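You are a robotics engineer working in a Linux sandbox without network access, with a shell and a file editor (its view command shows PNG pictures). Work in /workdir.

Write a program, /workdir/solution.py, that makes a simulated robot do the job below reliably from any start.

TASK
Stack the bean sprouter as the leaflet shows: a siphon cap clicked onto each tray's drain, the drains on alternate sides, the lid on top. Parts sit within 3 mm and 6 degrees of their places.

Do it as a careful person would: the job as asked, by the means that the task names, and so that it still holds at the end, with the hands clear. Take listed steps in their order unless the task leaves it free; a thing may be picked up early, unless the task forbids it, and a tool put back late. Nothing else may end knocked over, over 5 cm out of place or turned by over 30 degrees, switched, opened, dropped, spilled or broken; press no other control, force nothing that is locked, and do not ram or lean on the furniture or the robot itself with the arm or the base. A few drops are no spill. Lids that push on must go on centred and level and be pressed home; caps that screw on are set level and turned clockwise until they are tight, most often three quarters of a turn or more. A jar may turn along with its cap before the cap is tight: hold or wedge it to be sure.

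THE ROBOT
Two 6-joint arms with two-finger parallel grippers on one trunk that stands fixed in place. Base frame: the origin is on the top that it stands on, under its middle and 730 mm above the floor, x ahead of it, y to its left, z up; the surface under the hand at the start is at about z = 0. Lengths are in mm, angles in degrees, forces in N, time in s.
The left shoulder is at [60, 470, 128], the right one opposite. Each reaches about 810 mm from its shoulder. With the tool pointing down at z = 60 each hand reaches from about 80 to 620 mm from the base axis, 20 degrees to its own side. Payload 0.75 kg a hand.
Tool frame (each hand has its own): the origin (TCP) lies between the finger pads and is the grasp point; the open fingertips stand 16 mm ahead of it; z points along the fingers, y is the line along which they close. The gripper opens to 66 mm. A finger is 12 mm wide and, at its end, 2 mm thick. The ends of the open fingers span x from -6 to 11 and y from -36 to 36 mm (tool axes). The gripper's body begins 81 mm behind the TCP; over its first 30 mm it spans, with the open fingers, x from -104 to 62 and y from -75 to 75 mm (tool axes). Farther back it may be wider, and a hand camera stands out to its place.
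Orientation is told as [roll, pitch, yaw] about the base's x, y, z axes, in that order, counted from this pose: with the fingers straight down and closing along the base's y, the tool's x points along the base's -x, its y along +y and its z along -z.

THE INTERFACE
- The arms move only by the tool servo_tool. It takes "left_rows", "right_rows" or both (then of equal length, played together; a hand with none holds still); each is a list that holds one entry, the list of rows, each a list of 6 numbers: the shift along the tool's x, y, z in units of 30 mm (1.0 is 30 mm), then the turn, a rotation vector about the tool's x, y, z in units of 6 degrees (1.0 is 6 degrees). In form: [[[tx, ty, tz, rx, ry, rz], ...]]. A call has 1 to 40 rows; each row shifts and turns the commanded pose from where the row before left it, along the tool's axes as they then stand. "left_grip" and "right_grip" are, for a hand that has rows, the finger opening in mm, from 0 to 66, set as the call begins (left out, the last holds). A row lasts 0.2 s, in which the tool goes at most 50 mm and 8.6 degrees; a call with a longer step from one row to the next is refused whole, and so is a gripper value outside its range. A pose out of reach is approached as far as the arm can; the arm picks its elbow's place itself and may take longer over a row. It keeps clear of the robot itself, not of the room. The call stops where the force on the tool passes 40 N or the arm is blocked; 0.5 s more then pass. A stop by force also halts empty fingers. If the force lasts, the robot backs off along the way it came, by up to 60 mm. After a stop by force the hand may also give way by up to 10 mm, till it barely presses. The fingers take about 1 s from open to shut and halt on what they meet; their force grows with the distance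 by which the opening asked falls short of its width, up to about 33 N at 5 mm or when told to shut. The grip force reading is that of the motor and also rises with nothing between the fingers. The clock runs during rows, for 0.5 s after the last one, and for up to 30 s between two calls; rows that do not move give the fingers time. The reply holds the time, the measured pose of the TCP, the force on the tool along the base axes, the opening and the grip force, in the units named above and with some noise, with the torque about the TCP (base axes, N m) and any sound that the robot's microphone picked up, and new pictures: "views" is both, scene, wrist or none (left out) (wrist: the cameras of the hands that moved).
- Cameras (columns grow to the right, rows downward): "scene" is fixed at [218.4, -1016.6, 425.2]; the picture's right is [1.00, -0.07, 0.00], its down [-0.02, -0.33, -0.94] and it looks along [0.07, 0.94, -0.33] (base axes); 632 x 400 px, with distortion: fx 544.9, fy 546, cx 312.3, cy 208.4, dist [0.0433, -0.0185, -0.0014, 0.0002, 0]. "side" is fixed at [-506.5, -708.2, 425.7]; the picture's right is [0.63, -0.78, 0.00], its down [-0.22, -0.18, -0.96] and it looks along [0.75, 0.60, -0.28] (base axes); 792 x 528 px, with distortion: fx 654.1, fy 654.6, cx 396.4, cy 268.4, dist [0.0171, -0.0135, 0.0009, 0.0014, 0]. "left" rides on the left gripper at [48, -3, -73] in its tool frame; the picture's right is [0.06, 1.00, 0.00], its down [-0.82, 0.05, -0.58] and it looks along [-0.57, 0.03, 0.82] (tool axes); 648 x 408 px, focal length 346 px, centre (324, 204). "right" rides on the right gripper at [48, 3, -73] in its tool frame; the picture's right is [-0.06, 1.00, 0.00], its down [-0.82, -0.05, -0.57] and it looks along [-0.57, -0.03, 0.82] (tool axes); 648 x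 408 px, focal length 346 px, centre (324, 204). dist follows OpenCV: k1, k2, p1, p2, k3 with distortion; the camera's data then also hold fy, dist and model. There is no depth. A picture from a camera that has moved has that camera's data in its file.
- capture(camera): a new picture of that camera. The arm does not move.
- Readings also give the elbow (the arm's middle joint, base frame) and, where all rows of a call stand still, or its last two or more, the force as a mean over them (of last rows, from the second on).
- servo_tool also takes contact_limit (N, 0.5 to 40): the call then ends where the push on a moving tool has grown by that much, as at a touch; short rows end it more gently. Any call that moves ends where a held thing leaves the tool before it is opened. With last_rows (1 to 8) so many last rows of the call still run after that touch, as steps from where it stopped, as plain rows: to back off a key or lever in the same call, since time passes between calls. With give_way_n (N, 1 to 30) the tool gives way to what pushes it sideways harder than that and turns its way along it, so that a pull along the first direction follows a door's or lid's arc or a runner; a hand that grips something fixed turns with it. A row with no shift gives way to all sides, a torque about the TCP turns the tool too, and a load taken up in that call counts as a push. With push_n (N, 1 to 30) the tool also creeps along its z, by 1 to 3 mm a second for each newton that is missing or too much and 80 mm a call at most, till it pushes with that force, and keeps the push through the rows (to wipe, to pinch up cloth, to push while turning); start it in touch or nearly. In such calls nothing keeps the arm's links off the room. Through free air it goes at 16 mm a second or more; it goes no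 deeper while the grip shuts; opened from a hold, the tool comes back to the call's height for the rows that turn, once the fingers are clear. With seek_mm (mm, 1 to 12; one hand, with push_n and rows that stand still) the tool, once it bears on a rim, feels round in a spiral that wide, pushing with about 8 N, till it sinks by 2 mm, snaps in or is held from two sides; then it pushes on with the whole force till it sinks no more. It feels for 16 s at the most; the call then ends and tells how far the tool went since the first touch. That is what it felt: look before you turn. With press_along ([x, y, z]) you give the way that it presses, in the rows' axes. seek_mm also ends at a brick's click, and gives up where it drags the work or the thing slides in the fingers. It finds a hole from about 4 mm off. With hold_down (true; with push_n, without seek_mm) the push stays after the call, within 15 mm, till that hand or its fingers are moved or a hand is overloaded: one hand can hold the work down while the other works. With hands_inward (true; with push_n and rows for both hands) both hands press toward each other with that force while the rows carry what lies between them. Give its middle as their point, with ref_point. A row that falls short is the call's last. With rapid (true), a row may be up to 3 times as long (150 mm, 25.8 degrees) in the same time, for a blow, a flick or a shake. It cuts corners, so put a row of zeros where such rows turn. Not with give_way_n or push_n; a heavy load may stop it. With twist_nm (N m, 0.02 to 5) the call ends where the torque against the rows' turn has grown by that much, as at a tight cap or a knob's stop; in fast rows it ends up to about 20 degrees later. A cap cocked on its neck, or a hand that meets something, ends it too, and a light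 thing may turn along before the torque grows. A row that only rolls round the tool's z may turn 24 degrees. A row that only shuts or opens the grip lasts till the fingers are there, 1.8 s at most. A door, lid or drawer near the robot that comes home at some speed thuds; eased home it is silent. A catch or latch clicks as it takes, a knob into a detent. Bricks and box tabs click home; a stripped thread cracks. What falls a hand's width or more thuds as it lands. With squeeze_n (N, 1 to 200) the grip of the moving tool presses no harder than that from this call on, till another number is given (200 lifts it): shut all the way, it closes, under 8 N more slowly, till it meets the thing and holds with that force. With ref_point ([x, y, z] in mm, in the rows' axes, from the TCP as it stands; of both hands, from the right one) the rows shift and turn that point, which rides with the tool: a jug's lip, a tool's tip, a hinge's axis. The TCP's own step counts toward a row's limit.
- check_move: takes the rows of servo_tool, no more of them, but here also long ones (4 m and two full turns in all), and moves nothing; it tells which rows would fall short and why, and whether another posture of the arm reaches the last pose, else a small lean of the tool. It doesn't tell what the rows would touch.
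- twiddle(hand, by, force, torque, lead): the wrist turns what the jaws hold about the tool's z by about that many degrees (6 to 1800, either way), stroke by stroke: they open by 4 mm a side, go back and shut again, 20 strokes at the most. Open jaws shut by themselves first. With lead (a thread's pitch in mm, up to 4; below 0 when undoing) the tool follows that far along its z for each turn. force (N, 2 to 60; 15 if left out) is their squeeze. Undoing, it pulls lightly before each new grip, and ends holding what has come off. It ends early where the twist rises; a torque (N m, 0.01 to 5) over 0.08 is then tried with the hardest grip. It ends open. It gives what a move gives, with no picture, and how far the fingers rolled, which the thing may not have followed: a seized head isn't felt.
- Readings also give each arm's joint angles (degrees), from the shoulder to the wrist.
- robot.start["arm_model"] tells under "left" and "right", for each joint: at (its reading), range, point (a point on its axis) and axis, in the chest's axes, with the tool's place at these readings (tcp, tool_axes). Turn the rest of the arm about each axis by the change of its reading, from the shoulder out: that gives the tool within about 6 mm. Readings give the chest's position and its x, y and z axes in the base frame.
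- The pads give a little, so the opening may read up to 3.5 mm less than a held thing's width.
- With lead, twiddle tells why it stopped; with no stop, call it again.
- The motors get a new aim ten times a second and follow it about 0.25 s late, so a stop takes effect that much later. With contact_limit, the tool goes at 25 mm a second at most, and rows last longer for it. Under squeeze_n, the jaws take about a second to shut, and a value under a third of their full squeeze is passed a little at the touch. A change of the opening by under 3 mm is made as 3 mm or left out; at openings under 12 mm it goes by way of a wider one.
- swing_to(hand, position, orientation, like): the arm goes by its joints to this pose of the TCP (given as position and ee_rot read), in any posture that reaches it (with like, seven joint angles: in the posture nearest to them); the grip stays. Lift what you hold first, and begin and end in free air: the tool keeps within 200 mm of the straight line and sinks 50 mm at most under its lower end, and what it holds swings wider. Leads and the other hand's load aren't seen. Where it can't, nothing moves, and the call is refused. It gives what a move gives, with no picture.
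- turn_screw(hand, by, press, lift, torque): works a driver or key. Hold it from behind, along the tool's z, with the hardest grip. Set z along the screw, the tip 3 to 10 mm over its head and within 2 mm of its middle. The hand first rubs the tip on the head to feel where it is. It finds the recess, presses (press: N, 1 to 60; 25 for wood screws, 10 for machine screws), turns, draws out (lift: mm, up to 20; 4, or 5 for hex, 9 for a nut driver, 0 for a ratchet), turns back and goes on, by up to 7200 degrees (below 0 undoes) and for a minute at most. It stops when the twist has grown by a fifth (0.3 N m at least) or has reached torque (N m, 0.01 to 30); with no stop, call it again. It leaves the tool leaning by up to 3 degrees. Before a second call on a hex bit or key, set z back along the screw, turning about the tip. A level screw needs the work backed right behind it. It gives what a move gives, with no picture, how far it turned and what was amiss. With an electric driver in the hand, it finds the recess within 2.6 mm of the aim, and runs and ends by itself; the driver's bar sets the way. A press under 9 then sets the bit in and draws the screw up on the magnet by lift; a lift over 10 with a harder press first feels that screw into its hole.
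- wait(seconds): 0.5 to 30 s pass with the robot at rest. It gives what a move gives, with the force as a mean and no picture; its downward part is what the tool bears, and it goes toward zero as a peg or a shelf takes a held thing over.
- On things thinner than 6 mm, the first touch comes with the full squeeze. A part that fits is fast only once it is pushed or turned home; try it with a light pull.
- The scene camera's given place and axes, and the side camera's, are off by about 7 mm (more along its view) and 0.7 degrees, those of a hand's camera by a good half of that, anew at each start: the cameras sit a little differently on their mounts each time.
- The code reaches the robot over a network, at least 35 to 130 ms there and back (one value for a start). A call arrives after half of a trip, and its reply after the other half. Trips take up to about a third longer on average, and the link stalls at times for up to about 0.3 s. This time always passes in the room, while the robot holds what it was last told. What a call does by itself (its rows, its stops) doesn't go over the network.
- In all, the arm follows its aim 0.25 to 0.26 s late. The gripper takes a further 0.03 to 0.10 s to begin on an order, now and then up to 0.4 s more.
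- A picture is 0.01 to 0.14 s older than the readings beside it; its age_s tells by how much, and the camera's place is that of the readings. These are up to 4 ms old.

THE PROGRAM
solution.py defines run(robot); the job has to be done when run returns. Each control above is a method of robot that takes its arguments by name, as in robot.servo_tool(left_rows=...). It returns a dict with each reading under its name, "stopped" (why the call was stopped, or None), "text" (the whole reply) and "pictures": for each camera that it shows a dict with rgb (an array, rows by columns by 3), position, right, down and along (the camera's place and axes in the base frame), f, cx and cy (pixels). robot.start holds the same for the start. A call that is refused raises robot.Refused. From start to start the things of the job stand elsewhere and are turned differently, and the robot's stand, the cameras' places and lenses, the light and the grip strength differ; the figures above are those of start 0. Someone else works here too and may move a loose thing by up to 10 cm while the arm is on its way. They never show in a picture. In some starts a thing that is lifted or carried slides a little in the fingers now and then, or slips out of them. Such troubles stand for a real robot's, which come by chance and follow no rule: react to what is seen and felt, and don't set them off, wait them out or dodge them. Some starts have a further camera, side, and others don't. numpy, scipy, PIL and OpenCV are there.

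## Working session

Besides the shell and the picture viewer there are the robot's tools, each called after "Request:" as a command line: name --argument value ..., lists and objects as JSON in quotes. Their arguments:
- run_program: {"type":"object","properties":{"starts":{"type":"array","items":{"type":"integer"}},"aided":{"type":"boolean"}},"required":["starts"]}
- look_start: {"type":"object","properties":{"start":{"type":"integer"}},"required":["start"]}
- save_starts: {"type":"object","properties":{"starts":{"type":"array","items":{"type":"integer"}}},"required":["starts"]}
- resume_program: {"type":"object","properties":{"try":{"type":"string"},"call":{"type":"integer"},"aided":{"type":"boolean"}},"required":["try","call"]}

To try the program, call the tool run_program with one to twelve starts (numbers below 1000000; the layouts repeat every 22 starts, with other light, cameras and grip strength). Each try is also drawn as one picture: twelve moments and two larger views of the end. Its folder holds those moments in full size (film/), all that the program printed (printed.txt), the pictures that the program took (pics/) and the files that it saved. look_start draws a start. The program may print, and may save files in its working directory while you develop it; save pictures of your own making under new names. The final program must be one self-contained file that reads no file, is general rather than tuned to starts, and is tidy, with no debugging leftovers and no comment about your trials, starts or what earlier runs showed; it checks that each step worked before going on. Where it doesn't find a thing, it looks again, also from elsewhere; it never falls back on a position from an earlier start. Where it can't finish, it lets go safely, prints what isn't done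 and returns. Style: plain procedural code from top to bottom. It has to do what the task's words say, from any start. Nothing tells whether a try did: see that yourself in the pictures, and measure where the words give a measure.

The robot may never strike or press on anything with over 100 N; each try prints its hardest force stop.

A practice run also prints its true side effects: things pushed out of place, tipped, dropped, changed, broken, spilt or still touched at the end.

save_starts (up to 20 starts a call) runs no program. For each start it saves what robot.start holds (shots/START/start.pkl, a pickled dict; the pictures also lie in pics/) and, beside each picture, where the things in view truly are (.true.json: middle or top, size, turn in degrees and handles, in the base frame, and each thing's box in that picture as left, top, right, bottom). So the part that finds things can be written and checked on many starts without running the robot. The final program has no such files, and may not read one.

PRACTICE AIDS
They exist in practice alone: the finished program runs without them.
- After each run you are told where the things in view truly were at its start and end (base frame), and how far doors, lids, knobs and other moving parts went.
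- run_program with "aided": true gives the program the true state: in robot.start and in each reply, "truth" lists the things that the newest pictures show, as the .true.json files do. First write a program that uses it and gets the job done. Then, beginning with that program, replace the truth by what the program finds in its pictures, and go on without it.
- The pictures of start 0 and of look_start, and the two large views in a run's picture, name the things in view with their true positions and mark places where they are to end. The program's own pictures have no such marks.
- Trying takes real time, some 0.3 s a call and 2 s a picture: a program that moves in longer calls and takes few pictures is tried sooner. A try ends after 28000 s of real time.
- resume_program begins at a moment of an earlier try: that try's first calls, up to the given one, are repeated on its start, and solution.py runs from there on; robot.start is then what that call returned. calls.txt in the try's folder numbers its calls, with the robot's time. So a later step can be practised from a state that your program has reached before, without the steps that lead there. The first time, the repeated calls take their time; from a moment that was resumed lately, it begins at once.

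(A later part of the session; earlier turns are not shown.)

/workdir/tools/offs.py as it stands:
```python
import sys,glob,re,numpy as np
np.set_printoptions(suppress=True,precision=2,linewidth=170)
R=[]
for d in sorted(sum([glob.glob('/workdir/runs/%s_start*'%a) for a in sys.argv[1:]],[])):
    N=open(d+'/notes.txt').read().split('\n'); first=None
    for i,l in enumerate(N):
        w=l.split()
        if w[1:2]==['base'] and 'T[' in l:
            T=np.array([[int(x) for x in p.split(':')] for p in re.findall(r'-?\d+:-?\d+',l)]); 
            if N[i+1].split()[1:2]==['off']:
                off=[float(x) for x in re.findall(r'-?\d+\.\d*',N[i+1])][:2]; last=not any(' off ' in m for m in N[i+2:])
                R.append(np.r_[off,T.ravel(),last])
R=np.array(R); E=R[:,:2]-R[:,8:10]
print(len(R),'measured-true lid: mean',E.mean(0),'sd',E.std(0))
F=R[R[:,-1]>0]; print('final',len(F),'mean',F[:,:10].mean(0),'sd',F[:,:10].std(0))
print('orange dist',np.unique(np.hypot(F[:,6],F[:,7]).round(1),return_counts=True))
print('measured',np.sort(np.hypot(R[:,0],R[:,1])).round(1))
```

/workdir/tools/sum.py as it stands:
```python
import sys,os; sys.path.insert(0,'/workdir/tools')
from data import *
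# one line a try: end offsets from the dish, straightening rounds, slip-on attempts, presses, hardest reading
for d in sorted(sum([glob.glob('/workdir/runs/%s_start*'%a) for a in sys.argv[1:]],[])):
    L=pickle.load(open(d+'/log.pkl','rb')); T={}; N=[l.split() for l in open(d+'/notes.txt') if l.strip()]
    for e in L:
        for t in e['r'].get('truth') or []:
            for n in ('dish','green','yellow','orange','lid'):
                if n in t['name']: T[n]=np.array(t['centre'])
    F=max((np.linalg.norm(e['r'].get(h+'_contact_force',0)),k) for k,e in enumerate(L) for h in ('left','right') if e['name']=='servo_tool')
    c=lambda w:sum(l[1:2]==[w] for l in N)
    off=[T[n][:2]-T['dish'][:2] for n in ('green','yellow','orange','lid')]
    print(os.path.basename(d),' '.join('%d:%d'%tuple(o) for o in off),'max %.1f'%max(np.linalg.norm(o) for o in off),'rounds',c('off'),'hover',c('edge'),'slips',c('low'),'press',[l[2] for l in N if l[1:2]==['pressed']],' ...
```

Request:
run_program --starts '[146,147,148,149,150,151,152,153,154,155,156,157]' --aided true

```text
start 146: the program ran to its end; ended at 828 s after 401 calls; force stops 0; side effects: none; picture: runs/042_start146/film.png
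truly, at the start (base frame, mm): sprouter drip dish middle [135.0, 14.0, 23.0], turned -99.0 degrees; green sprouting tray middle [275.0, 195.0, 23.0], turned 13.0 degrees; yellow sprouting tray middle [327.0, 379.0, 23.0], turned -161.0 degrees; orange sprouting tray middle [302.0, -149.0, 23.0], turned -5.0 degrees; vented sprouter lid middle [390.0, -444.0, 15.0], turned -115.0 degrees; siphon cap middle [387.0, -317.0, 9.0], turned 146.0 degrees; siphon cap middle [137.0, -264.0, 9.0], turned -5.0 degrees; siphon cap middle [416.0, -264.0, 9.0], turned -49.0 degrees; leaflet middle [500.0, -20.0, 133.0], turned -90.0 degrees; peg rack middle [278.0, -278.0, 9.0], turned -90.0 degrees
truly, at the end (base frame, mm): sprouter drip dish middle [136.0, 14.0, 23.0], turned -99.0 degrees; green sprouting tray middle [136.0, 15.0, 62.0], turned -99.0 degrees; yellow sprouting tray middle [137.0, 14.0, 102.0], turned 81.0 degrees; orange sprouting tray middle [137.0, 14.0, 142.0], turned -100.0 degrees; vented sprouter lid middle [137.0, 14.0, 174.0], turned -100.0 degrees; siphon cap middle [129.0, -30.0, 60.0], turned -104.0 degrees; siphon cap middle [129.0, -31.0, 140.0], turned 116.0 degrees; red plug middle [245.0, -670.0, 8.0], turned -90.0 degrees; peg rack middle [278.0, -278.0, 9.0], turned -90.0 degrees; red lead middle [124.0, -710.0, 3.0]
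401 The sprouter is stacked.

start 147: the program ran to its end; ended at 1198 s after 564 calls; force stops 0; side effects: none; picture: runs/042_start147/film.png
truly, at the start (base frame, mm): sprouter drip dish middle [258.0, 10.0, 23.0], turned -90.0 degrees; green sprouting tray middle [250.0, 192.0, 23.0], turned -24.0 degrees; yellow sprouting tray middle [317.0, 441.0, 23.0], turned 126.0 degrees; orange sprouting tray middle [266.0, -169.0, 23.0], turned 173.0 degrees; vented sprouter lid middle [370.0, -419.0, 15.0], turned 123.0 degrees; siphon cap middle [170.0, -306.0, 19.0], turned -118.0 degrees; siphon cap middle [151.0, 14.0, 9.0], turned -48.0 degrees; siphon cap middle [378.0, -155.0, 9.0], turned 49.0 degrees; leaflet middle [537.0, -12.0, 133.0], turned -98.0 degrees; peg rack middle [156.0, -292.0, 9.0], turned -100.0 degrees
truly, at the end (base frame, mm): sprouter drip dish middle [258.0, 10.0, 23.0], turned -90.0 degrees; green sprouting tray middle [257.0, 10.0, 62.0], turned -90.0 degrees; yellow sprouting tray middle [257.0, 9.0, 102.0], turned 90.0 degrees; orange sprouting tray middle [257.0, 9.0, 142.0], turned -90.0 degrees; vented sprouter lid middle [258.0, 9.0, 174.0], turned 90.0 degrees; siphon cap middle [257.0, -36.0, 140.0], turned -102.0 degrees; siphon cap middle [258.0, -35.0, 60.0], turned 153.0 degrees; siphon cap middle [257.0, 54.0, 100.0], turned 83.0 degrees; red plug middle [245.0, -670.0, 8.0], turned -90.0 degrees; peg rack middle [156.0, -292.0, 9.0], turned -100.0 degrees; red lead middle [124.0, -710.0, 3.0]; red plug middle [245.0, -750.0, 8.0], turned -90.0 degrees
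334 Trying again: the cap does not go over the drain.
564 The sprouter is stacked.

start 148: the program ran to its end; ended at 978 s after 471 calls; force stops 0; side effects: none; picture: runs/042_start148/film.png
truly, at the start (base frame, mm): sprouter drip dish middle [213.0, 13.0, 23.0], turned -175.0 degrees; green sprouting tray middle [240.0, 199.0, 23.0], turned 35.0 degrees; yellow sprouting tray middle [259.0, 445.0, 23.0], turned 162.0 degrees; orange sprouting tray middle [291.0, -153.0, 23.0], turned 17.0 degrees; vented sprouter lid middle [267.0, -409.0, 15.0], turned 107.0 degrees; siphon cap middle [174.0, -279.0, 9.0], turned 32.0 degrees; siphon cap middle [338.0, 50.0, 9.0], turned -114.0 degrees; siphon cap middle [387.0, -239.0, 9.0], turned 90.0 degrees; peg rack middle [306.0, -269.0, 9.0], turned -89.0 degrees; leaflet middle [546.0, 42.0, 133.0], turned -74.0 degrees
truly, at the end (base frame, mm): sprouter drip dish middle [213.0, 8.0, 23.0], turned -176.0 degrees; green sprouting tray middle [212.0, 8.0, 62.0], turned 5.0 degrees; yellow sprouting tray middle [213.0, 7.0, 102.0], turned -175.0 degrees; orange sprouting tray middle [213.0, 7.0, 142.0], turned 5.0 degrees; vented sprouter lid middle [213.0, 7.0, 174.0], turned -175.0 degrees; siphon cap middle [257.0, 11.0, 60.0], turned 115.0 degrees; siphon cap middle [168.0, 3.0, 100.0], turned -4.0 degrees; siphon cap middle [257.0, 10.0, 140.0], turned -20.0 degrees; peg rack middle [305.0, -269.0, 9.0], turned -89.0 degrees; red plug middle [245.0, -670.0, 8.0], turned -90.0 degrees; red lead middle [124.0, -710.0, 3.0]
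471 The sprouter is stacked.

start 149: the program ran to its end; ended at 861 s after 426 calls; force stops 0; side effects: none; picture: runs/042_start149/film.png
truly, at the start (base frame, mm): sprouter drip dish middle [265.0, 11.0, 23.0], turned -110.0 degrees; green sprouting tray middle [68.0, 167.0, 23.0], turned -156.0 degrees; yellow sprouting tray middle [308.0, 383.0, 23.0], turned -54.0 degrees; orange sprouting tray middle [291.0, -157.0, 23.0], turned 2.0 degrees; vented sprouter lid middle [380.0, -427.0, 15.0], turned -59.0 degrees; siphon cap middle [244.0, -247.0, 9.0], turned 90.0 degrees; siphon cap middle [162.0, -271.0, 9.0], turned 97.0 degrees; siphon cap middle [412.0, -223.0, 9.0], turned -170.0 degrees; leaflet middle [539.0, 36.0, 133.0], turned -87.0 degrees; peg rack middle [274.0, -294.0, 9.0], turned -86.0 degrees
truly, at the end (base frame, mm): sprouter drip dish middle [266.0, 9.0, 23.0], turned -110.0 degrees; green sprouting tray middle [266.0, 10.0, 62.0], turned -110.0 degrees; yellow sprouting tray middle [267.0, 10.0, 102.0], turned 70.0 degrees; orange sprouting tray middle [268.0, 10.0, 142.0], turned -110.0 degrees; vented sprouter lid middle [267.0, 10.0, 174.0], turned 70.0 degrees; siphon cap middle [282.0, 53.0, 100.0], turned -130.0 degrees; siphon cap middle [251.0, -32.0, 60.0], turned -168.0 degrees; siphon cap middle [252.0, -32.0, 140.0], turned 27.0 degrees; peg rack middle [274.0, -294.0, 9.0], turned -86.0 degrees; red plug middle [245.0, -670.0, 8.0], turned -90.0 degrees; red plug middle [245.0, -750.0, 8.0], turned -90.0 degrees; red lead middle [124.0, -710.0, 3.0]
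426 The sprouter is stacked.

start 150: the program ran to its end; ended at 1026 s after 477 calls; force stops 0; side effects: none; picture: runs/042_start150/film.png
truly, at the start (base frame, mm): sprouter drip dish middle [271.0, 28.0, 23.0], turned 3.0 degrees; green sprouting tray middle [162.0, 197.0, 23.0], turned 155.0 degrees; yellow sprouting tray middle [277.0, 404.0, 23.0], turned -169.0 degrees; orange sprouting tray middle [305.0, -146.0, 23.0], turned -175.0 degrees; vented sprouter lid middle [335.0, -436.0, 15.0], turned -95.0 degrees; siphon cap middle [89.0, -258.0, 9.0], turned -10.0 degrees; siphon cap middle [211.0, -327.0, 9.0], turned -63.0 degrees; siphon cap middle [149.0, -77.0, 9.0], turned -13.0 degrees; leaflet middle [553.0, 12.0, 133.0], turned -92.0 degrees; peg rack middle [208.0, -281.0, 9.0], turned -81.0 degrees
truly, at the end (base frame, mm): sprouter drip dish middle [269.0, 26.0, 23.0], turned 4.0 degrees; green sprouting tray middle [268.0, 26.0, 62.0], turned -176.0 degrees; yellow sprouting tray middle [268.0, 26.0, 102.0], turned 3.0 degrees; orange sprouting tray middle [268.0, 25.0, 142.0], turned -176.0 degrees; vented sprouter lid middle [268.0, 25.0, 174.0], turned 4.0 degrees; siphon cap middle [313.0, 28.0, 100.0], turned 177.0 degrees; siphon cap middle [223.0, 23.0, 140.0], turned 12.0 degrees; siphon cap middle [224.0, 23.0, 60.0], turned -148.0 degrees; peg rack middle [208.0, -281.0, 9.0], turned -81.0 degrees; red plug middle [245.0, -670.0, 8.0], turned -90.0 degrees; red plug middle [245.0, -750.0, 8.0], turned -90.0 degrees; red lead middle [124.0, -710.0, 3.0]
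48 Trying again: green is not where it was.
477 The sprouter is stacked.

start 151: the program ran to its end; ended at 1151 s after 510 calls; force stops 0; side effects: none; picture: runs/042_start151/film.png
truly, at the start (base frame, mm): sprouter drip dish middle [287.0, 12.0, 23.0], turned 172.0 degrees; green sprouting tray middle [160.0, 155.0, 23.0], turned -3.0 degrees; yellow sprouting tray middle [273.0, 377.0, 23.0], turned -136.0 degrees; orange sprouting tray middle [229.0, -142.0, 23.0], turned -5.0 degrees; vented sprouter lid middle [311.0, -378.0, 15.0], turned 174.0 degrees; siphon cap middle [364.0, -83.0, 9.0], turned 14.0 degrees; siphon cap middle [417.0, -254.0, 9.0], turned 30.0 degrees; siphon cap middle [252.0, -209.0, 9.0], turned -101.0 degrees; leaflet middle [519.0, 57.0, 133.0], turned -88.0 degrees; peg rack middle [252.0, -268.0, 9.0], turned -82.0 degrees
truly, at the end (base frame, mm): sprouter drip dish middle [286.0, 12.0, 23.0], turned 173.0 degrees; green sprouting tray middle [286.0, 12.0, 62.0], turned 173.0 degrees; yellow sprouting tray middle [286.0, 13.0, 102.0], turned -7.0 degrees; orange sprouting tray middle [286.0, 12.0, 142.0], turned 173.0 degrees; vented sprouter lid middle [285.0, 12.0, 174.0], turned -7.0 degrees; siphon cap middle [330.0, 8.0, 100.0], turned -13.0 degrees; siphon cap middle [241.0, 17.0, 60.0], turned 125.0 degrees; siphon cap middle [242.0, 18.0, 140.0], turned -126.0 degrees; peg rack middle [252.0, -268.0, 9.0], turned -82.0 degrees; red plug middle [245.0, -670.0, 8.0], turned -90.0 degrees; red lead middle [124.0, -710.0, 3.0]
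410 Trying again: the right arm was stopped: stopped in row 9 (right hand): the held thing left the tool; the commanded pose is now the measured one.
434 Trying again: the right arm was stopped: stopped in row 6 (right hand): the held thing left the tool; the commanded pose is now the measured one.
510 The sprouter is stacked.

start 152: the program ran to its end; ended at 1090 s after 543 calls; force stops 0; side effects: none; picture: runs/042_start152/film.png
truly, at the start (base frame, mm): sprouter drip dish middle [180.0, -5.0, 23.0], turned 176.0 degrees; green sprouting tray middle [197.0, 257.0, 23.0], turned -173.0 degrees; yellow sprouting tray middle [384.0, 436.0, 23.0], turned -68.0 degrees; orange sprouting tray middle [278.0, -145.0, 23.0], turned -6.0 degrees; vented sprouter lid middle [260.0, -451.0, 15.0], turned -97.0 degrees; siphon cap middle [424.0, -228.0, 9.0], turned 130.0 degrees; siphon cap middle [398.0, -309.0, 9.0], turned 179.0 degrees; siphon cap middle [316.0, -316.0, 9.0], turned -27.0 degrees; leaflet middle [529.0, 91.0, 133.0], turned -74.0 degrees; peg rack middle [278.0, -278.0, 9.0], turned -90.0 degrees
truly, at the end (base frame, mm): sprouter drip dish middle [180.0, -7.0, 23.0], turned 176.0 degrees; green sprouting tray middle [179.0, -8.0, 62.0], turned -4.0 degrees; yellow sprouting tray middle [180.0, -8.0, 102.0], turned 176.0 degrees; orange sprouting tray middle [180.0, -8.0, 142.0], turned -4.0 degrees; vented sprouter lid middle [179.0, -8.0, 174.0], turned -4.0 degrees; siphon cap middle [135.0, -5.0, 100.0], turned -100.0 degrees; siphon cap middle [224.0, -10.0, 60.0], turned -93.0 degrees; siphon cap middle [225.0, -11.0, 140.0], turned -1.0 degrees; peg rack middle [278.0, -278.0, 9.0], turned -90.0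 degrees; red plug middle [245.0, -670.0, 8.0], turned -90.0 degrees; red plug middle [245.0, -750.0, 8.0], turned -90.0 degrees; red lead middle [124.0, -710.0, 3.0]
182 Trying again: the cap does not go over the drain.
278 Trying again: cap2 is not where it was.
543 The sprouter is stacked.

start 153: the program ran to its end; ended at 917 s after 426 calls; force stops 0; side effects: none; picture: runs/042_start153/film.png
truly, at the start (base frame, mm): sprouter drip dish middle [172.0, 25.0, 23.0], turned -121.0 degrees; green sprouting tray middle [288.0, 254.0, 23.0], turned 19.0 degrees; yellow sprouting tray middle [352.0, 439.0, 23.0], turned 144.0 degrees; orange sprouting tray middle [256.0, -153.0, 23.0], turned 170.0 degrees; vented sprouter lid middle [256.0, -456.0, 15.0], turned 69.0 degrees; siphon cap middle [424.0, -268.0, 9.0], turned -164.0 degrees; siphon cap middle [158.0, -296.0, 9.0], turned -103.0 degrees; siphon cap middle [131.0, -219.0, 9.0], turned -25.0 degrees; peg rack middle [278.0, -278.0, 9.0], turned -90.0 degrees; leaflet middle [551.0, 12.0, 133.0], turned -94.0 degrees
truly, at the end (base frame, mm): sprouter drip dish middle [172.0, 26.0, 23.0], turned -122.0 degrees; green sprouting tray middle [172.0, 27.0, 62.0], turned -122.0 degrees; yellow sprouting tray middle [172.0, 27.0, 102.0], turned 58.0 degrees; orange sprouting tray middle [173.0, 27.0, 142.0], turned -122.0 degrees; vented sprouter lid middle [172.0, 27.0, 174.0], turned 59.0 degrees; siphon cap middle [148.0, -11.0, 60.0], turned -1.0 degrees; siphon cap middle [196.0, 65.0, 100.0], turned -9.0 degrees; siphon cap middle [149.0, -11.0, 140.0], turned -111.0 degrees; peg rack middle [278.0, -278.0, 9.0], turned -90.0 degrees; red plug middle [245.0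, -670.0, 8.0], turned -90.0 degrees; red plug middle [245.0, -750.0, 8.0], turned -90.0 degrees; red lead middle [124.0, -710.0, 3.0]
426 The sprouter is stacked.

start 154: the program ran to its end; ended at 943 s after 436 calls; force stops 0; side effects: none; picture: runs/042_start154/film.png
truly, at the start (base frame, mm): sprouter drip dish middle [234.0, 12.0, 23.0], turned -96.0 degrees; green sprouting tray middle [270.0, 222.0, 23.0], turned 108.0 degrees; yellow sprouting tray middle [278.0, 425.0, 23.0], turned 146.0 degrees; orange sprouting tray middle [323.0, -176.0, 23.0], turned 4.0 degrees; vented sprouter lid middle [461.0, -394.0, 15.0], turned -126.0 degrees; siphon cap middle [161.0, -363.0, 9.0], turned 109.0 degrees; siphon cap middle [156.0, -197.0, 9.0], turned -35.0 degrees; siphon cap middle [143.0, -295.0, 9.0], turned 27.0 degrees; leaflet middle [525.0, -16.0, 133.0], turned -92.0 degrees; peg rack middle [278.0, -278.0, 9.0], turned -90.0 degrees
truly, at the end (base frame, mm): sprouter drip dish middle [237.0, 13.0, 23.0], turned -96.0 degrees; green sprouting tray middle [236.0, 13.0, 62.0], turned -96.0 degrees; yellow sprouting tray middle [237.0, 12.0, 102.0], turned 84.0 degrees; orange sprouting tray middle [237.0, 13.0, 142.0], turned -96.0 degrees; vented sprouter lid middle [238.0, 12.0, 174.0], turned -96.0 degrees; siphon cap middle [231.0, -32.0, 60.0], turned -1.0 degrees; siphon cap middle [242.0, 57.0, 100.0], turned -99.0 degrees; red plug middle [245.0, -670.0, 8.0], turned -90.0 degrees; peg rack middle [278.0, -278.0, 9.0], turned -90.0 degrees; red plug middle [245.0, -750.0, 8.0], turned -90.0 degrees; red lead middle [124.0, -710.0, 3.0]
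436 The sprouter is stacked.

start 155: the program ran to its end; ended at 883 s after 432 calls; force stops 0; side effects: none; picture: runs/042_start155/film.png
truly, at the start (base frame, mm): sprouter drip dish middle [221.0, 3.0, 23.0], turned 165.0 degrees; green sprouting tray middle [277.0, 182.0, 23.0], turned -30.0 degrees; yellow sprouting tray middle [364.0, 403.0, 23.0], turned -31.0 degrees; orange sprouting tray middle [153.0, -151.0, 23.0], turned 179.0 degrees; vented sprouter lid middle [361.0, -450.0, 15.0], turned -161.0 degrees; siphon cap middle [299.0, -280.0, 14.0], turned 22.0 degrees; siphon cap middle [367.0, -52.0, 9.0], turned 53.0 degrees; siphon cap middle [167.0, -356.0, 9.0], turned -7.0 degrees; leaflet middle [539.0, -33.0, 133.0], turned -101.0 degrees; peg rack middle [219.0, -291.0, 9.0], turned -83.0 degrees
truly, at the end (base frame, mm): sprouter drip dish middle [220.0, 1.0, 23.0], turned 167.0 degrees; green sprouting tray middle [221.0, 1.0, 62.0], turned 167.0 degrees; yellow sprouting tray middle [221.0, 0.0, 102.0], turned -14.0 degrees; orange sprouting tray middle [221.0, 0.0, 142.0], turned 166.0 degrees; vented sprouter lid middle [222.0, 0.0, 174.0], turned -14.0 degrees; siphon cap middle [177.0, 11.0, 140.0], turned 68.0 degrees; siphon cap middle [177.0, 11.0, 60.0], turned -71.0 degrees; siphon cap middle [265.0, -10.0, 100.0], turned -71.0 degrees; peg rack middle [219.0, -291.0, 9.0], turned -83.0 degrees; red plug middle [245.0, -670.0, 8.0], turned -90.0 degrees; red lead middle [124.0, -710.0, 3.0]; red plug middle [245.0, -750.0, 8.0], turned -90.0 degrees
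432 The sprouter is stacked.

start 156: the program ran to its end; ended at 1029 s after 455 calls; force stops 0; side effects: none; picture: runs/042_start156/film.png
truly, at the start (base frame, mm): sprouter drip dish middle [245.0, -49.0, 23.0], turned -138.0 degrees; green sprouting tray middle [179.0, 131.0, 23.0], turned 1.0 degrees; yellow sprouting tray middle [420.0, 280.0, 23.0], turned 45.0 degrees; orange sprouting tray middle [298.0, -230.0, 23.0], turned 178.0 degrees; vented sprouter lid middle [337.0, -488.0, 15.0], turned 143.0 degrees; siphon cap middle [202.0, -416.0, 9.0], turned -39.0 degrees; siphon cap middle [190.0, -315.0, 9.0], turned 170.0 degrees; siphon cap middle [237.0, -374.0, 9.0], turned 178.0 degrees; peg rack middle [278.0, -328.0, 9.0], turned -90.0 degrees; leaflet middle [540.0, -81.0, 133.0], turned -87.0 degrees
truly, at the end (base frame, mm): sprouter drip dish middle [243.0, -49.0, 23.0], turned -136.0 degrees; green sprouting tray middle [244.0, -49.0, 62.0], turned -136.0 degrees; yellow sprouting tray middle [244.0, -48.0, 102.0], turned 44.0 degrees; orange sprouting tray middle [244.0, -49.0, 142.0], turned -136.0 degrees; vented sprouter lid middle [243.0, -49.0, 174.0], turned -136.0 degrees; siphon cap middle [211.0, -80.0, 140.0], turned -61.0 degrees; siphon cap middle [277.0, -17.0, 100.0], turned -89.0 degrees; siphon cap middle [211.0, -80.0, 60.0], turned 57.0 degrees; peg rack middle [278.0, -328.0, 9.0], turned -90.0 degrees; red plug middle [245.0, -720.0, 8.0], turned -90.0 degrees; red lead middle [124.0, -760.0, 3.0]; red plug middle [245.0, -800.0, 8.0], turned -90.0 degrees
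162 Trying again: yellow is not where it was.
455 The sprouter is stacked.

start 157: the program ran to its end; ended at 1062 s after 505 calls; force stops 0; side effects: none; picture: runs/042_start157/film.png
truly, at the start (base frame, mm): sprouter drip dish middle [296.0, 5.0, 23.0], turned -71.0 degrees; green sprouting tray middle [296.0, 185.0, 23.0], turned -5.0 degrees; yellow sprouting tray middle [294.0, 372.0, 23.0], turned -156.0 degrees; orange sprouting tray middle [239.0, -182.0, 23.0], turned 1.0 degrees; vented sprouter lid middle [364.0, -416.0, 15.0], turned 157.0 degrees; siphon cap middle [186.0, -297.0, 9.0], turned -163.0 degrees; siphon cap middle [382.0, -168.0, 9.0], turned -153.0 degrees; siphon cap middle [190.0, -375.0, 9.0], turned 62.0 degrees; leaflet middle [543.0, -4.0, 133.0], turned -94.0 degrees; peg rack middle [278.0, -278.0, 9.0], turned -90.0 degrees
truly, at the end (base frame, mm): sprouter drip dish middle [296.0, 5.0, 23.0], turned -71.0 degrees; green sprouting tray middle [297.0, 5.0, 62.0], turned -71.0 degrees; yellow sprouting tray middle [296.0, 5.0, 102.0], turned 109.0 degrees; orange sprouting tray middle [297.0, 5.0, 142.0], turned -71.0 degrees; vented sprouter lid middle [297.0, 5.0, 174.0], turned -71.0 degrees; siphon cap middle [281.0, 48.0, 100.0], turned 19.0 degrees; siphon cap middle [312.0, -38.0, 60.0], turned 5.0 degrees; peg rack middle [278.0, -278.0, 9.0], turned -90.0 degrees; red plug middle [245.0, -670.0, 8.0], turned -90.0 degrees; red lead middle [124.0, -710.0, 3.0]
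407 Trying again: the right arm was stopped: stopped in row 6 (right hand): the held thing left the tool; the commanded pose is now the measured one.
505 The sprouter is stacked.
```

```bash
cd /workdir; export OMP_NUM_THREADS=1; python3 tools/sum.py 042; python3 tools/offs.py 042; echo; sed -n '/click a cap into the yellow/,$p' runs/042_start147/notes.txt | cut -c1-170 | head -120
```

```text
042_start146 0:1 1:0 1:0 1:0 max 1.0 rounds 1 hover 3 slips 3 press ['3', '2', '4'] F 34@222 retry 0
042_start147 -1:0 -1:-1 -1:-1 0:-1 max 1.4 rounds 1 hover 12 slips 11 press ['4', '4', '4'] F 33@358 retry 1
042_start148 -1:0 0:-1 0:-1 0:-1 max 1.0 rounds 1 hover 5 slips 5 press ['4', '3', '4'] F 38@219 retry 0
042_start149 0:1 1:1 2:1 1:1 max 2.2 rounds 1 hover 5 slips 5 press ['5', '3', '3'] F 35@158 retry 0
042_start150 -1:0 -1:0 -1:-1 -1:-1 max 1.4 rounds 1 hover 3 slips 3 press ['3', '3', '3'] F 32@198 retry 1
042_start151 0:0 0:1 0:0 -1:0 max 1.0 rounds 1 hover 3 slips 3 press ['3', '4', '3'] F 32@277 retry 2
042_start152 -1:-1 0:-1 0:-1 -1:-1 max 1.4 rounds 1 hover 10 slips 10 press ['3', '2', '4'] F 28@40 retry 2
042_start153 0:1 0:1 1:1 0:1 max 1.4 rounds 1 hover 3 slips 3 press ['5', '4', '4'] F 32@397 retry 0
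042_start154 -1:0 0:-1 0:0 1:-1 max 1.4 rounds 1 hover 3 slips 3 press ['2', '2', '2'] F 29@263 retry 0
042_start155 1:0 1:-1 1:-1 2:-1 max 2.2 rounds 1 hover 3 slips 3 press ['3', '4', '3'] F 29@40 retry 0
042_start156 1:0 1:1 1:0 0:0 max 1.4 rounds 1 hover 3 slips 3 press ['3', '4', '3'] F 28@274 retry 1
042_start157 1:0 0:0 1:0 1:0 max 1.0 rounds 2 hover 4 slips 4 press ['3', '3', '2'] F 32@494 retry 1
13 measured-true lid: mean [-0.22  0.08] sd [0.97 0.66]
final 12 mean [ 0.12 -0.22 -0.17  0.17  0.17 -0.08  0.42 -0.25  0.25 -0.33] sd [0.57 0.32 0.8  0.55 0.69 0.86 0.86 0.72 0.92 0.75]
orange dist (array([0. , 1. , 1.4, 2.2]), array([2, 5, 4, 1]))
measured [0.4 0.4 0.6 0.6 0.6 0.6 0.7 0.8 0.8 0.8 0.9 0.9 1.5]

198 == click a cap into the yellow tray
204 inspect cap1 [ 380.9 -148.2 8.3] [-1.2 -0.3 -1.4 1.5 -1.2 -0. ] vote 1.61 0.99
207 above cap [ 0.1 1. -0.5] axis 1 'vote -0.00' 0.99
215 grip cap1 16.9 [-0.7 -0.6 -1.2]
219 in hand 0 [ 0.6 -0.6 -0.6 0.3 -0.5 -0. ] 0.99 0.56
229 above cap [-0. -1.5 -0.3] axis 1 'vote 0.84' 1.0
236 grip cap1 16.7 [0.4 0.6 0.8]
240 in hand 0 [ 1.1 -0.6 -1.7 0.1 -0.3 -0. ] 0.97 0.51
249 above cap [ 1. 0.9 -0.6] axis 2 'vote 1.69' 0.79
255 grip cap1 16.7 [0.3 0.4 1.8]
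257 in hand 0 [-1.5 0.4 -0.1 -0.2 -0.7 -0. ] 0.49 0.24
257 in hand 25 [-2.4 0.4 -1.9 -0.2 15. 0.1] 0.39 0.2
257 in hand -25 [ 0.6 0.2 2.8 -0.2 -21.1 -0.1] 0.53 0.24
257 spin 6 31
259 edge -4.0
259 tray [-0.8 0.7 0.8 -0. 0. 0.4] 0.98 0.3
259 hole None
263 aim [-0.5 0.5 5.9] T[0.8 3. 2.5] t21
266 low [0.9 0.3 4.6] T[1.8 3. 2.5] t22
268 edge -4.7
270 in hand 0 [-1.1 -0.1 0.7 0. 0.8 -0.1] 0.53 0.26
270 spin 5 30
272 edge 3.0
272 tray [ 0.1 0.2 0.6 -0. 0.1 -0.1] 1.0 0.32
272 hole None
278 aim [-0.3 -0.2 6.5] T[0.8 1. 3.5] t20
281 low [1.8 1.4 4.9] T[2.8 3. 2.5] t20
283 edge 3.0
283 tray [ 0.4 -0.1 0.8 0. 0. -0. ] 0.97 0.32
283 hole None
292 aim [ 0.1 -2.1 5.9] T[0.8 0. 4.5] t20
295 low [-0.5 -1.6 3.5] T[0.8 0. 1.5] t19
297 edge 3.0
297 tray [ 0.4 -0.1 0.7 -0. 0.1 -0. ] 1.0 0.33
297 hole None
304 aim [0.4 2.3 4.6] T[2.8 4. 2.5] t19
307 low [0.8 3.3 4.5] T[1.8 5. 2.5] t18
309 edge 2.9
309 tray [ 0.6 0.7 -0.4 -0.1 0. -0.1] 0.93 0.3
309 hole None
318 aim [ 1.9 -0. 6. ] T[3.8 2. 2.5] t18
321 low [2.2 1.2 5.1] T[3. 4. 1.5] t17
323 edge 2.9
323 tray [-0.4 0.4 -0.6 -0. -0. 0. ] 0.93 0.3
323 hole None
330 aim [-2.2 0.8 6.1] T[-2. 3. 2.5] t17
333 low [-1.6 0.4 5.1] T[-2. 3. 1.5] t16
334 >> Trying again: the cap does not go over the drain.
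346 inspect cap1 [ 399.4 -256.7 10.9] [ -5.3 0.2 0.9 0.4 0.6 -56.7] vote 0.99 0.98
349 above cap [-0.6 1. 0.4] axis 0 'vote 1.56' 1.0
354 grip cap1 16.4 [-0.1 0.7 -0.1]
356 in hand 0 [ 1.4 0.7 -0.3 0.4 -0.6 -0.1] 1.0 0.48
356 spin 11 11
359 edge -0.3
359 tray [-1.1 -0.4 0.2 -0.1 0.1 -0.3] 0.96 0.44
359 hole None
367 aim [-0.3 0.1 4.4] T[ 0. -1. 3.5] t1
370 low [ 0.6 -2.7 -13.4] T[ 0.8 0. -13.5] t2
376 tray [ 0.3 -1.8 0.8 -0.2 -0.1 0.1] 0.98 0.44
376 hole None
376 on drain left [0. 0.2 0. ] T[ 0.8 0. -14.5] t0
385 !! snap
385 pressed 4 [ 0.7 2. -6.1] {'' 'snap'} [1.5 -7.5 22.1] None T[ 0.8 1. -15.5] t4
386 == stack the orange tray
390 look orange [-1.5 0.4 0.3 0.3 0.5 -0.2] 0.98 0.93 2.0
390 plan right 20 [ 0. 53.5 35. ] 10 3
393 above [ 1.6 -0.2 -0. -0.2 0. 0.1] 1.0 0.14
399 grip orange 2.3 [0.4 0.3 0.1]
401 ref [ 1.8 -1.5 1.4 -0. -0. 0.2] 1.0 1.0
403 part [ 1. 4.7 33.3 0.8 -0.9 0.6] 0.88 'gap 35.1'
407 part [ 1.3 -2. 12. -0.4 0.3 0.2] 0.91 'gap 12.8'
409 part [ 0. -0.2 11.8 0. 0.5 -0.3] 0.89 'gap 12.4'
411 part [ 1.3 -0.3 3.5 -0.3 -0.4 -0.3] 0.84 'gap 4.2'
414 part [ 0.3 -1.3 1.1 0.3 0.2 0. ] 0.87 'gap 1.6'
417 part [ 0.2 -1.5 1.4 0.1 0.3 0.1] 0.96 'gap 1.9'
417 == click a cap into the orange tray
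423 inspect cap2 [ 174.2 -302. 17.4] [-0.3 -1.2 -2. 0.5 -0.4 -0. ] vote 1.51 0.97
427 above cap [ 1.2 -2.2 2.4] axis 1 'vote -0.00' 1.0
432 grip cap2 22.1 [-0.3 1.2 1.2]
436 in hand 0 [ 0.9 -1. 0.2 0.3 0.4 0.2] 0.99 0.47
445 above cap [-2.5 0.9 -1.6] axis 0 'vote 0.73' 0.96
451 grip cap2 16.6 [0. 0.1 0.2]
455 in hand 0 [ 0.5 -0. -0.2 0.1 -0.8 -0. ] 0.9 0.49
463 above cap [-0.3 0.5 0.2] axis 0 'vote 2.09' 0.87
469 grip cap2 16.7 [ 0.8 -0.1 0.1]
471 in hand 0 [-0.5 -0.1 -0.8 -0. 0.1 0. ] 0.92 0.45
471 spin 12 0
473 edge 0.1
473 tray [-0. -0.9 0.1 0. -0. -0.4] 0.87 0.09
473 hole [ 3.4 -0.1 0. ]
478 aim [ 0.1 -0.1 6. ] T[ 1. -1. 6.5] t0
481 low [ 0.8 -0.2 -2.6] T[ 2. 0. -2.5] t1
483 edge 0.1
483 tray [-0. 0.2 -0. -0. 0.1 0.1] 0.95 0.1
483 hole [ 1. -0.1 0. ]
487 aim [-0.5 -0.7 5.8] T[ 1. -1. 6.5] t0
490 low [ 0.1 0.2 -9.2] T[ 0.2 -0. -8.5] t2
494 tray [-0.4 0.1 0.1 0. 0.1 0.1] 1.0 0.13
494 hole None
494 on drain right [-0.8 0. 0. ] T[ -0.8 -0. -14.5] t0
503 !! snap
503 pressed 4 [ 3.4 2.7 -4.7] {'' 'snap'} [7.2 13.4 25.2] None T[ 0.2 1. -15.5] t4
504 == put the lid on
508 look lid [-1.3 0. 0.1 0.5 0.2 -0.1] 1.0 0.91 0.1
508 plan right 21 [ 0. 0. 23.] 10 16
511 above [ 0.7 -0.3 -1.7 -0.8 -0.3 0. ] 1.01 0.29
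517 grip lid 14.9 [0.2 0.1 0.2]
519 ref [-1.8 -0.3 -0.9 0. -0.1 -0.1] 0.86 0.68
521 part [ 5.5 -4.4 28.8 -1.5 0.8 -0.8] 0.7 'gap 31.2'
525 part [-2.3 0.7 11.1 -0. -0.3 -0.2] 0.72 'gap 11.5'
528 part [-0.8 0.1 12. -0.2 -0.6 0.2] 0.74 'gap 12.9'
530 part [1.1 0.6 4.7 0.2 0.1 0.3] 0.71 'gap 5.1'
533 part [ 0.6 -2.2 0.7 -0.2 -0.5 -0.5] 0.71 'gap 1.5'
534 base [[256.2 16.7] 0.54 [255.3 17.6] 0.38] T[258. 10.] 1:-1 1:-2 2:-2 3:-2 z175
536 part [ 0.8 -2.2 0.5 -0. -0.5 -0.6] 0.71 'gap 1.3'
558 part [ 2.5 0.7 0. -0.2 -0.1 0. ] 0.74 'gap 1.6'
558 base [[255.2 17.8] 0.55 [255.4 17.8] 0.36] T[258. 10.] -1:0 -1:-1 -1:-1 0:-1 z174
558 off [ 0.8 -0.2 0. ]
561 part [ 2.8 0.3 0.4 -0.1 -0.2 0. ] 0.88 'gap 1.9'
561 == clear the hands
```

```bash
cd /workdir; sed -n '/click a cap into the green/,/stack the orange/p' runs/042_start152/notes.txt | cut -c1-170 | head -120
```

```text
75 == click a cap into the green tray
80 inspect cap0 [ 401.7 -307.8 11.7] [ 1.2 0.7 -0.1 1.2 0.5 0. ] vote 0.79 1.0
83 above cap [ 1.7 0.3 -1.1] axis 2 'vote 1.19' 1.0
90 grip cap0 17.0 [-0.3 1.2 0.4]
93 in hand 0 [ 0.1 -1.1 -2.5 -0. 2.7 0.1] 0.92 0.49
102 above cap [-0.4 -0.2 -0.3] axis 2 'vote 1.16' 0.78
110 grip cap0 17.0 [-1.4 1.4 -1.4]
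112 in hand 0 [ 2. 1.3 0. -0.1 3.7 0. ] 0.8 0.4
112 spin 12 4
114 edge -0.1
114 tray [-1.1 -0.9 1.8 0. 0.1 0.3] 0.97 0.12
114 hole [0.2 0.1 0. ]
119 aim [-0.3 0.4 6.1] T[-2.9 0.1 8.5] t4
122 low [ 0.1 1. -4.5] T[-2.9 0.1 -2.5] t4
124 edge -0.1
124 tray [-0.6 -0.1 1.5 0.1 0.2 0. ] 0.99 0.14
124 hole [0.5 0.1 0. ]
128 aim [0.4 0.7 6.2] T[-2.9 0.1 8.5] t4
131 low [-0.2 -0.6 -3.6] T[-1.9 -0.9 -1.5] t4
133 edge -0.1
133 tray [-0.3 -0.7 1.7 0. 0.1 -0.1] 1.0 0.14
133 hole [0.2 0.1 0. ]
137 aim [-0.1 0.4 6.7] T[-1.9 -0.9 8.5] t5
140 low [-1. 0.2 -3.6] T[-2.9 -0.9 -1.5] t4
142 edge -0.1
142 tray [-0.7 -0.1 1.6 -0. 0.2 -0.1] 1.0 0.14
142 hole [0.5 0. 0. ]
146 aim [2.2 0.4 6.9] T[ 0.1 -0.9 9.5] t4
149 low [ 0.3 1.1 -4.5] T[-1.9 0.1 -2.5] t4
151 edge -0.1
151 tray [-0.6 0.3 1.6 -0. 0.2 -0.1] 1.0 0.14
151 hole [0.6 0. 0. ]
155 aim [-2. 0.5 5.6] T[-3.9 -0.9 7.5] t5
158 low [-1.1 0.8 -3.3] T[-2.9 0.1 -1.5] t4
160 edge -0.1
160 tray [-0.6 -0.1 1.7 -0. 0.2 0.1] 1.0 0.14
160 hole [0.7 0. 0. ]
167 aim [0.9 2.6 6.3] T[-0.9 1.1 8.5] t5
171 low [ 0.2 1.7 -4.7] T[-0.9 1.1 -2.5] t4
173 edge -0.1
173 tray [-0.8 0.2 1.5 0.1 0.1 0.2] 1.0 0.14
173 hole [0.8 0. 0. ]
178 aim [ 0.6 -1.3 6.5] T[-0.9 -1.9 8.5] t5
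181 low [ 0.5 -0.7 -4.1] T[-0.9 -1.9 -2.5] t4
182 >> Trying again: the cap does not go over the drain.
194 inspect cap0 [ 400.7 -321.1 11.2] [-0.5 -0.4 0.4 -0.2 1.6 13. ] vote 0.81 1.0
197 above cap [-0.4 0.2 0.8] axis 0 'vote 1.65' 0.92
202 grip cap0 17.0 [-1. -0.8 0.6]
204 in hand 0 [-0.3 -0.9 -0.1 -0.3 -0.2 -0.1] 0.87 0.45
204 spin 11 0
207 edge 0.0
207 tray [-0.2 -0.1 1.8 0.1 0.1 -0.1] 0.97 0.5
207 hole [0.1 0.1 0. ]
212 aim [0.2 1.3 7.2] T[-0.9 0.1 7.5] t1
215 low [ 1.2 1.1 -9.6] T[ 0.1 0.1 -9.5] t1
219 tray [-0.1 0.7 1.6 0.2 0. 0. ] 0.99 0.48
219 hole None
219 on drain right [ 1.2 -0.5 0. ] T[ 0.1 -0.9 -14.5] t0
226 !! snap
226 pressed 3 [ 0. -2. -4.2] {'' 'snap'} [1.6 2.0 20.2] None T[ 0.1 -0.9 -15.5] t2
227 == stack the yellow tray
231 look yellow [ 0.7 -0.9 -0.3 -0.3 0.3 -0. ] 0.95 0.95 2.4
231 plan left 24 [ 0. -53.5 35. ] 0 3
234 above [ 1.8 -0.3 0.6 0.5 0.3 0.1] 1.0 0.3
242 grip yellow 2.3 [-0.8 0.8 0.7]
244 ref [ 1. 0.3 0.9 -0.1 -0.1 0. ] 0.99 0.99
246 part [ 1.4 -3.4 31. -0.3 1.2 0.6] 0.92 'gap 32.9'
250 part [-1.6 -1.7 11.3 0.6 0.7 -0.1] 0.93 'gap 12.7'
261 part [-0.3 0.6 13.7 0.8 0.2 0.2] 0.89 'gap 14.8'
263 part [-0.2 0.1 2.2 -0.6 -0.3 0.3] 0.95 'gap 3.2'
266 part [-0. 1.2 0.5 0.5 0.4 -0.2] 0.92 'gap 1.5'
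269 part [ 0.1 1.2 0.3 0.6 0.6 -0.1] 1.0 'gap 1.5'
269 == click a cap into the yellow tray
274 inspect cap2 [ 427.3 -227.1 10.8] [ 1.5 -0.3 -0.2 0.2 0.4 0. ] vote 0.68 1.0
278 above cap [0. 0. 0.] axis 0 []
278 >> Trying again: cap2 is not where it was.
290 inspect cap0 [ 365.9 -307. 8.8] [ 0.2 -0.3 0.6 0.4 0.9 0. ] vote 0.71 0.97
294 above cap [ 0.8 -0.4 1.7] axis 1 'vote 0.15' 0.99
300 grip cap0 16.8 [-0.2 0.6 0.3]
305 in hand 0 [ 0.6 0.5 1.1 -0. -2.2 -0. ] 1.02 0.54
314 above cap [ 1.5 -0.3 -0.2] axis 2 'vote 2.01' 0.99
320 grip cap0 16.6 [-0. 0.4 0. ]
323 in hand 0 [-0. -0.3 -1.2 0.2 -2.2 0. ] 0.59 0.3
331 above cap [-1.3 -0.6 0.5] axis 0 'vote 1.91' 0.88
337 grip cap0 16.8 [-0.1 -1.8 1.7]
339 in hand 0 [-0.3 -1.7 1.5 -0.4 -1.5 -0. ] 0.86 0.39
339 spin 8 2
341 edge 0.0
341 tray [ 0.3 0.3 1.6 0.2 -0.2 0.3] 0.89 0.38
341 hole [ 0.1 -0. 0. ]
349 aim [-0.4 0.1 5.7] T[-0.1 -1.1 4.5] t2
352 low [ 0.6 -0.9 -13.3] T[ -0.1 -1.1 -14.5] t2
356 tray [-1.9 1.1 1.1 0.2 -0.6 0.1] 0.69 0.44
356 hole None
356 on drain right [2.5 0.2 0. ] T[ -0.1 -0.1 -14.5] t0
364 !! snap
364 pressed 2 [ 0.8 2.3 -3.9] {'' 'snap'} [-0.2 -4.1 13.9] None T[ -0.1 0.9 -15.5] t3
365 == stack the orange tray
```

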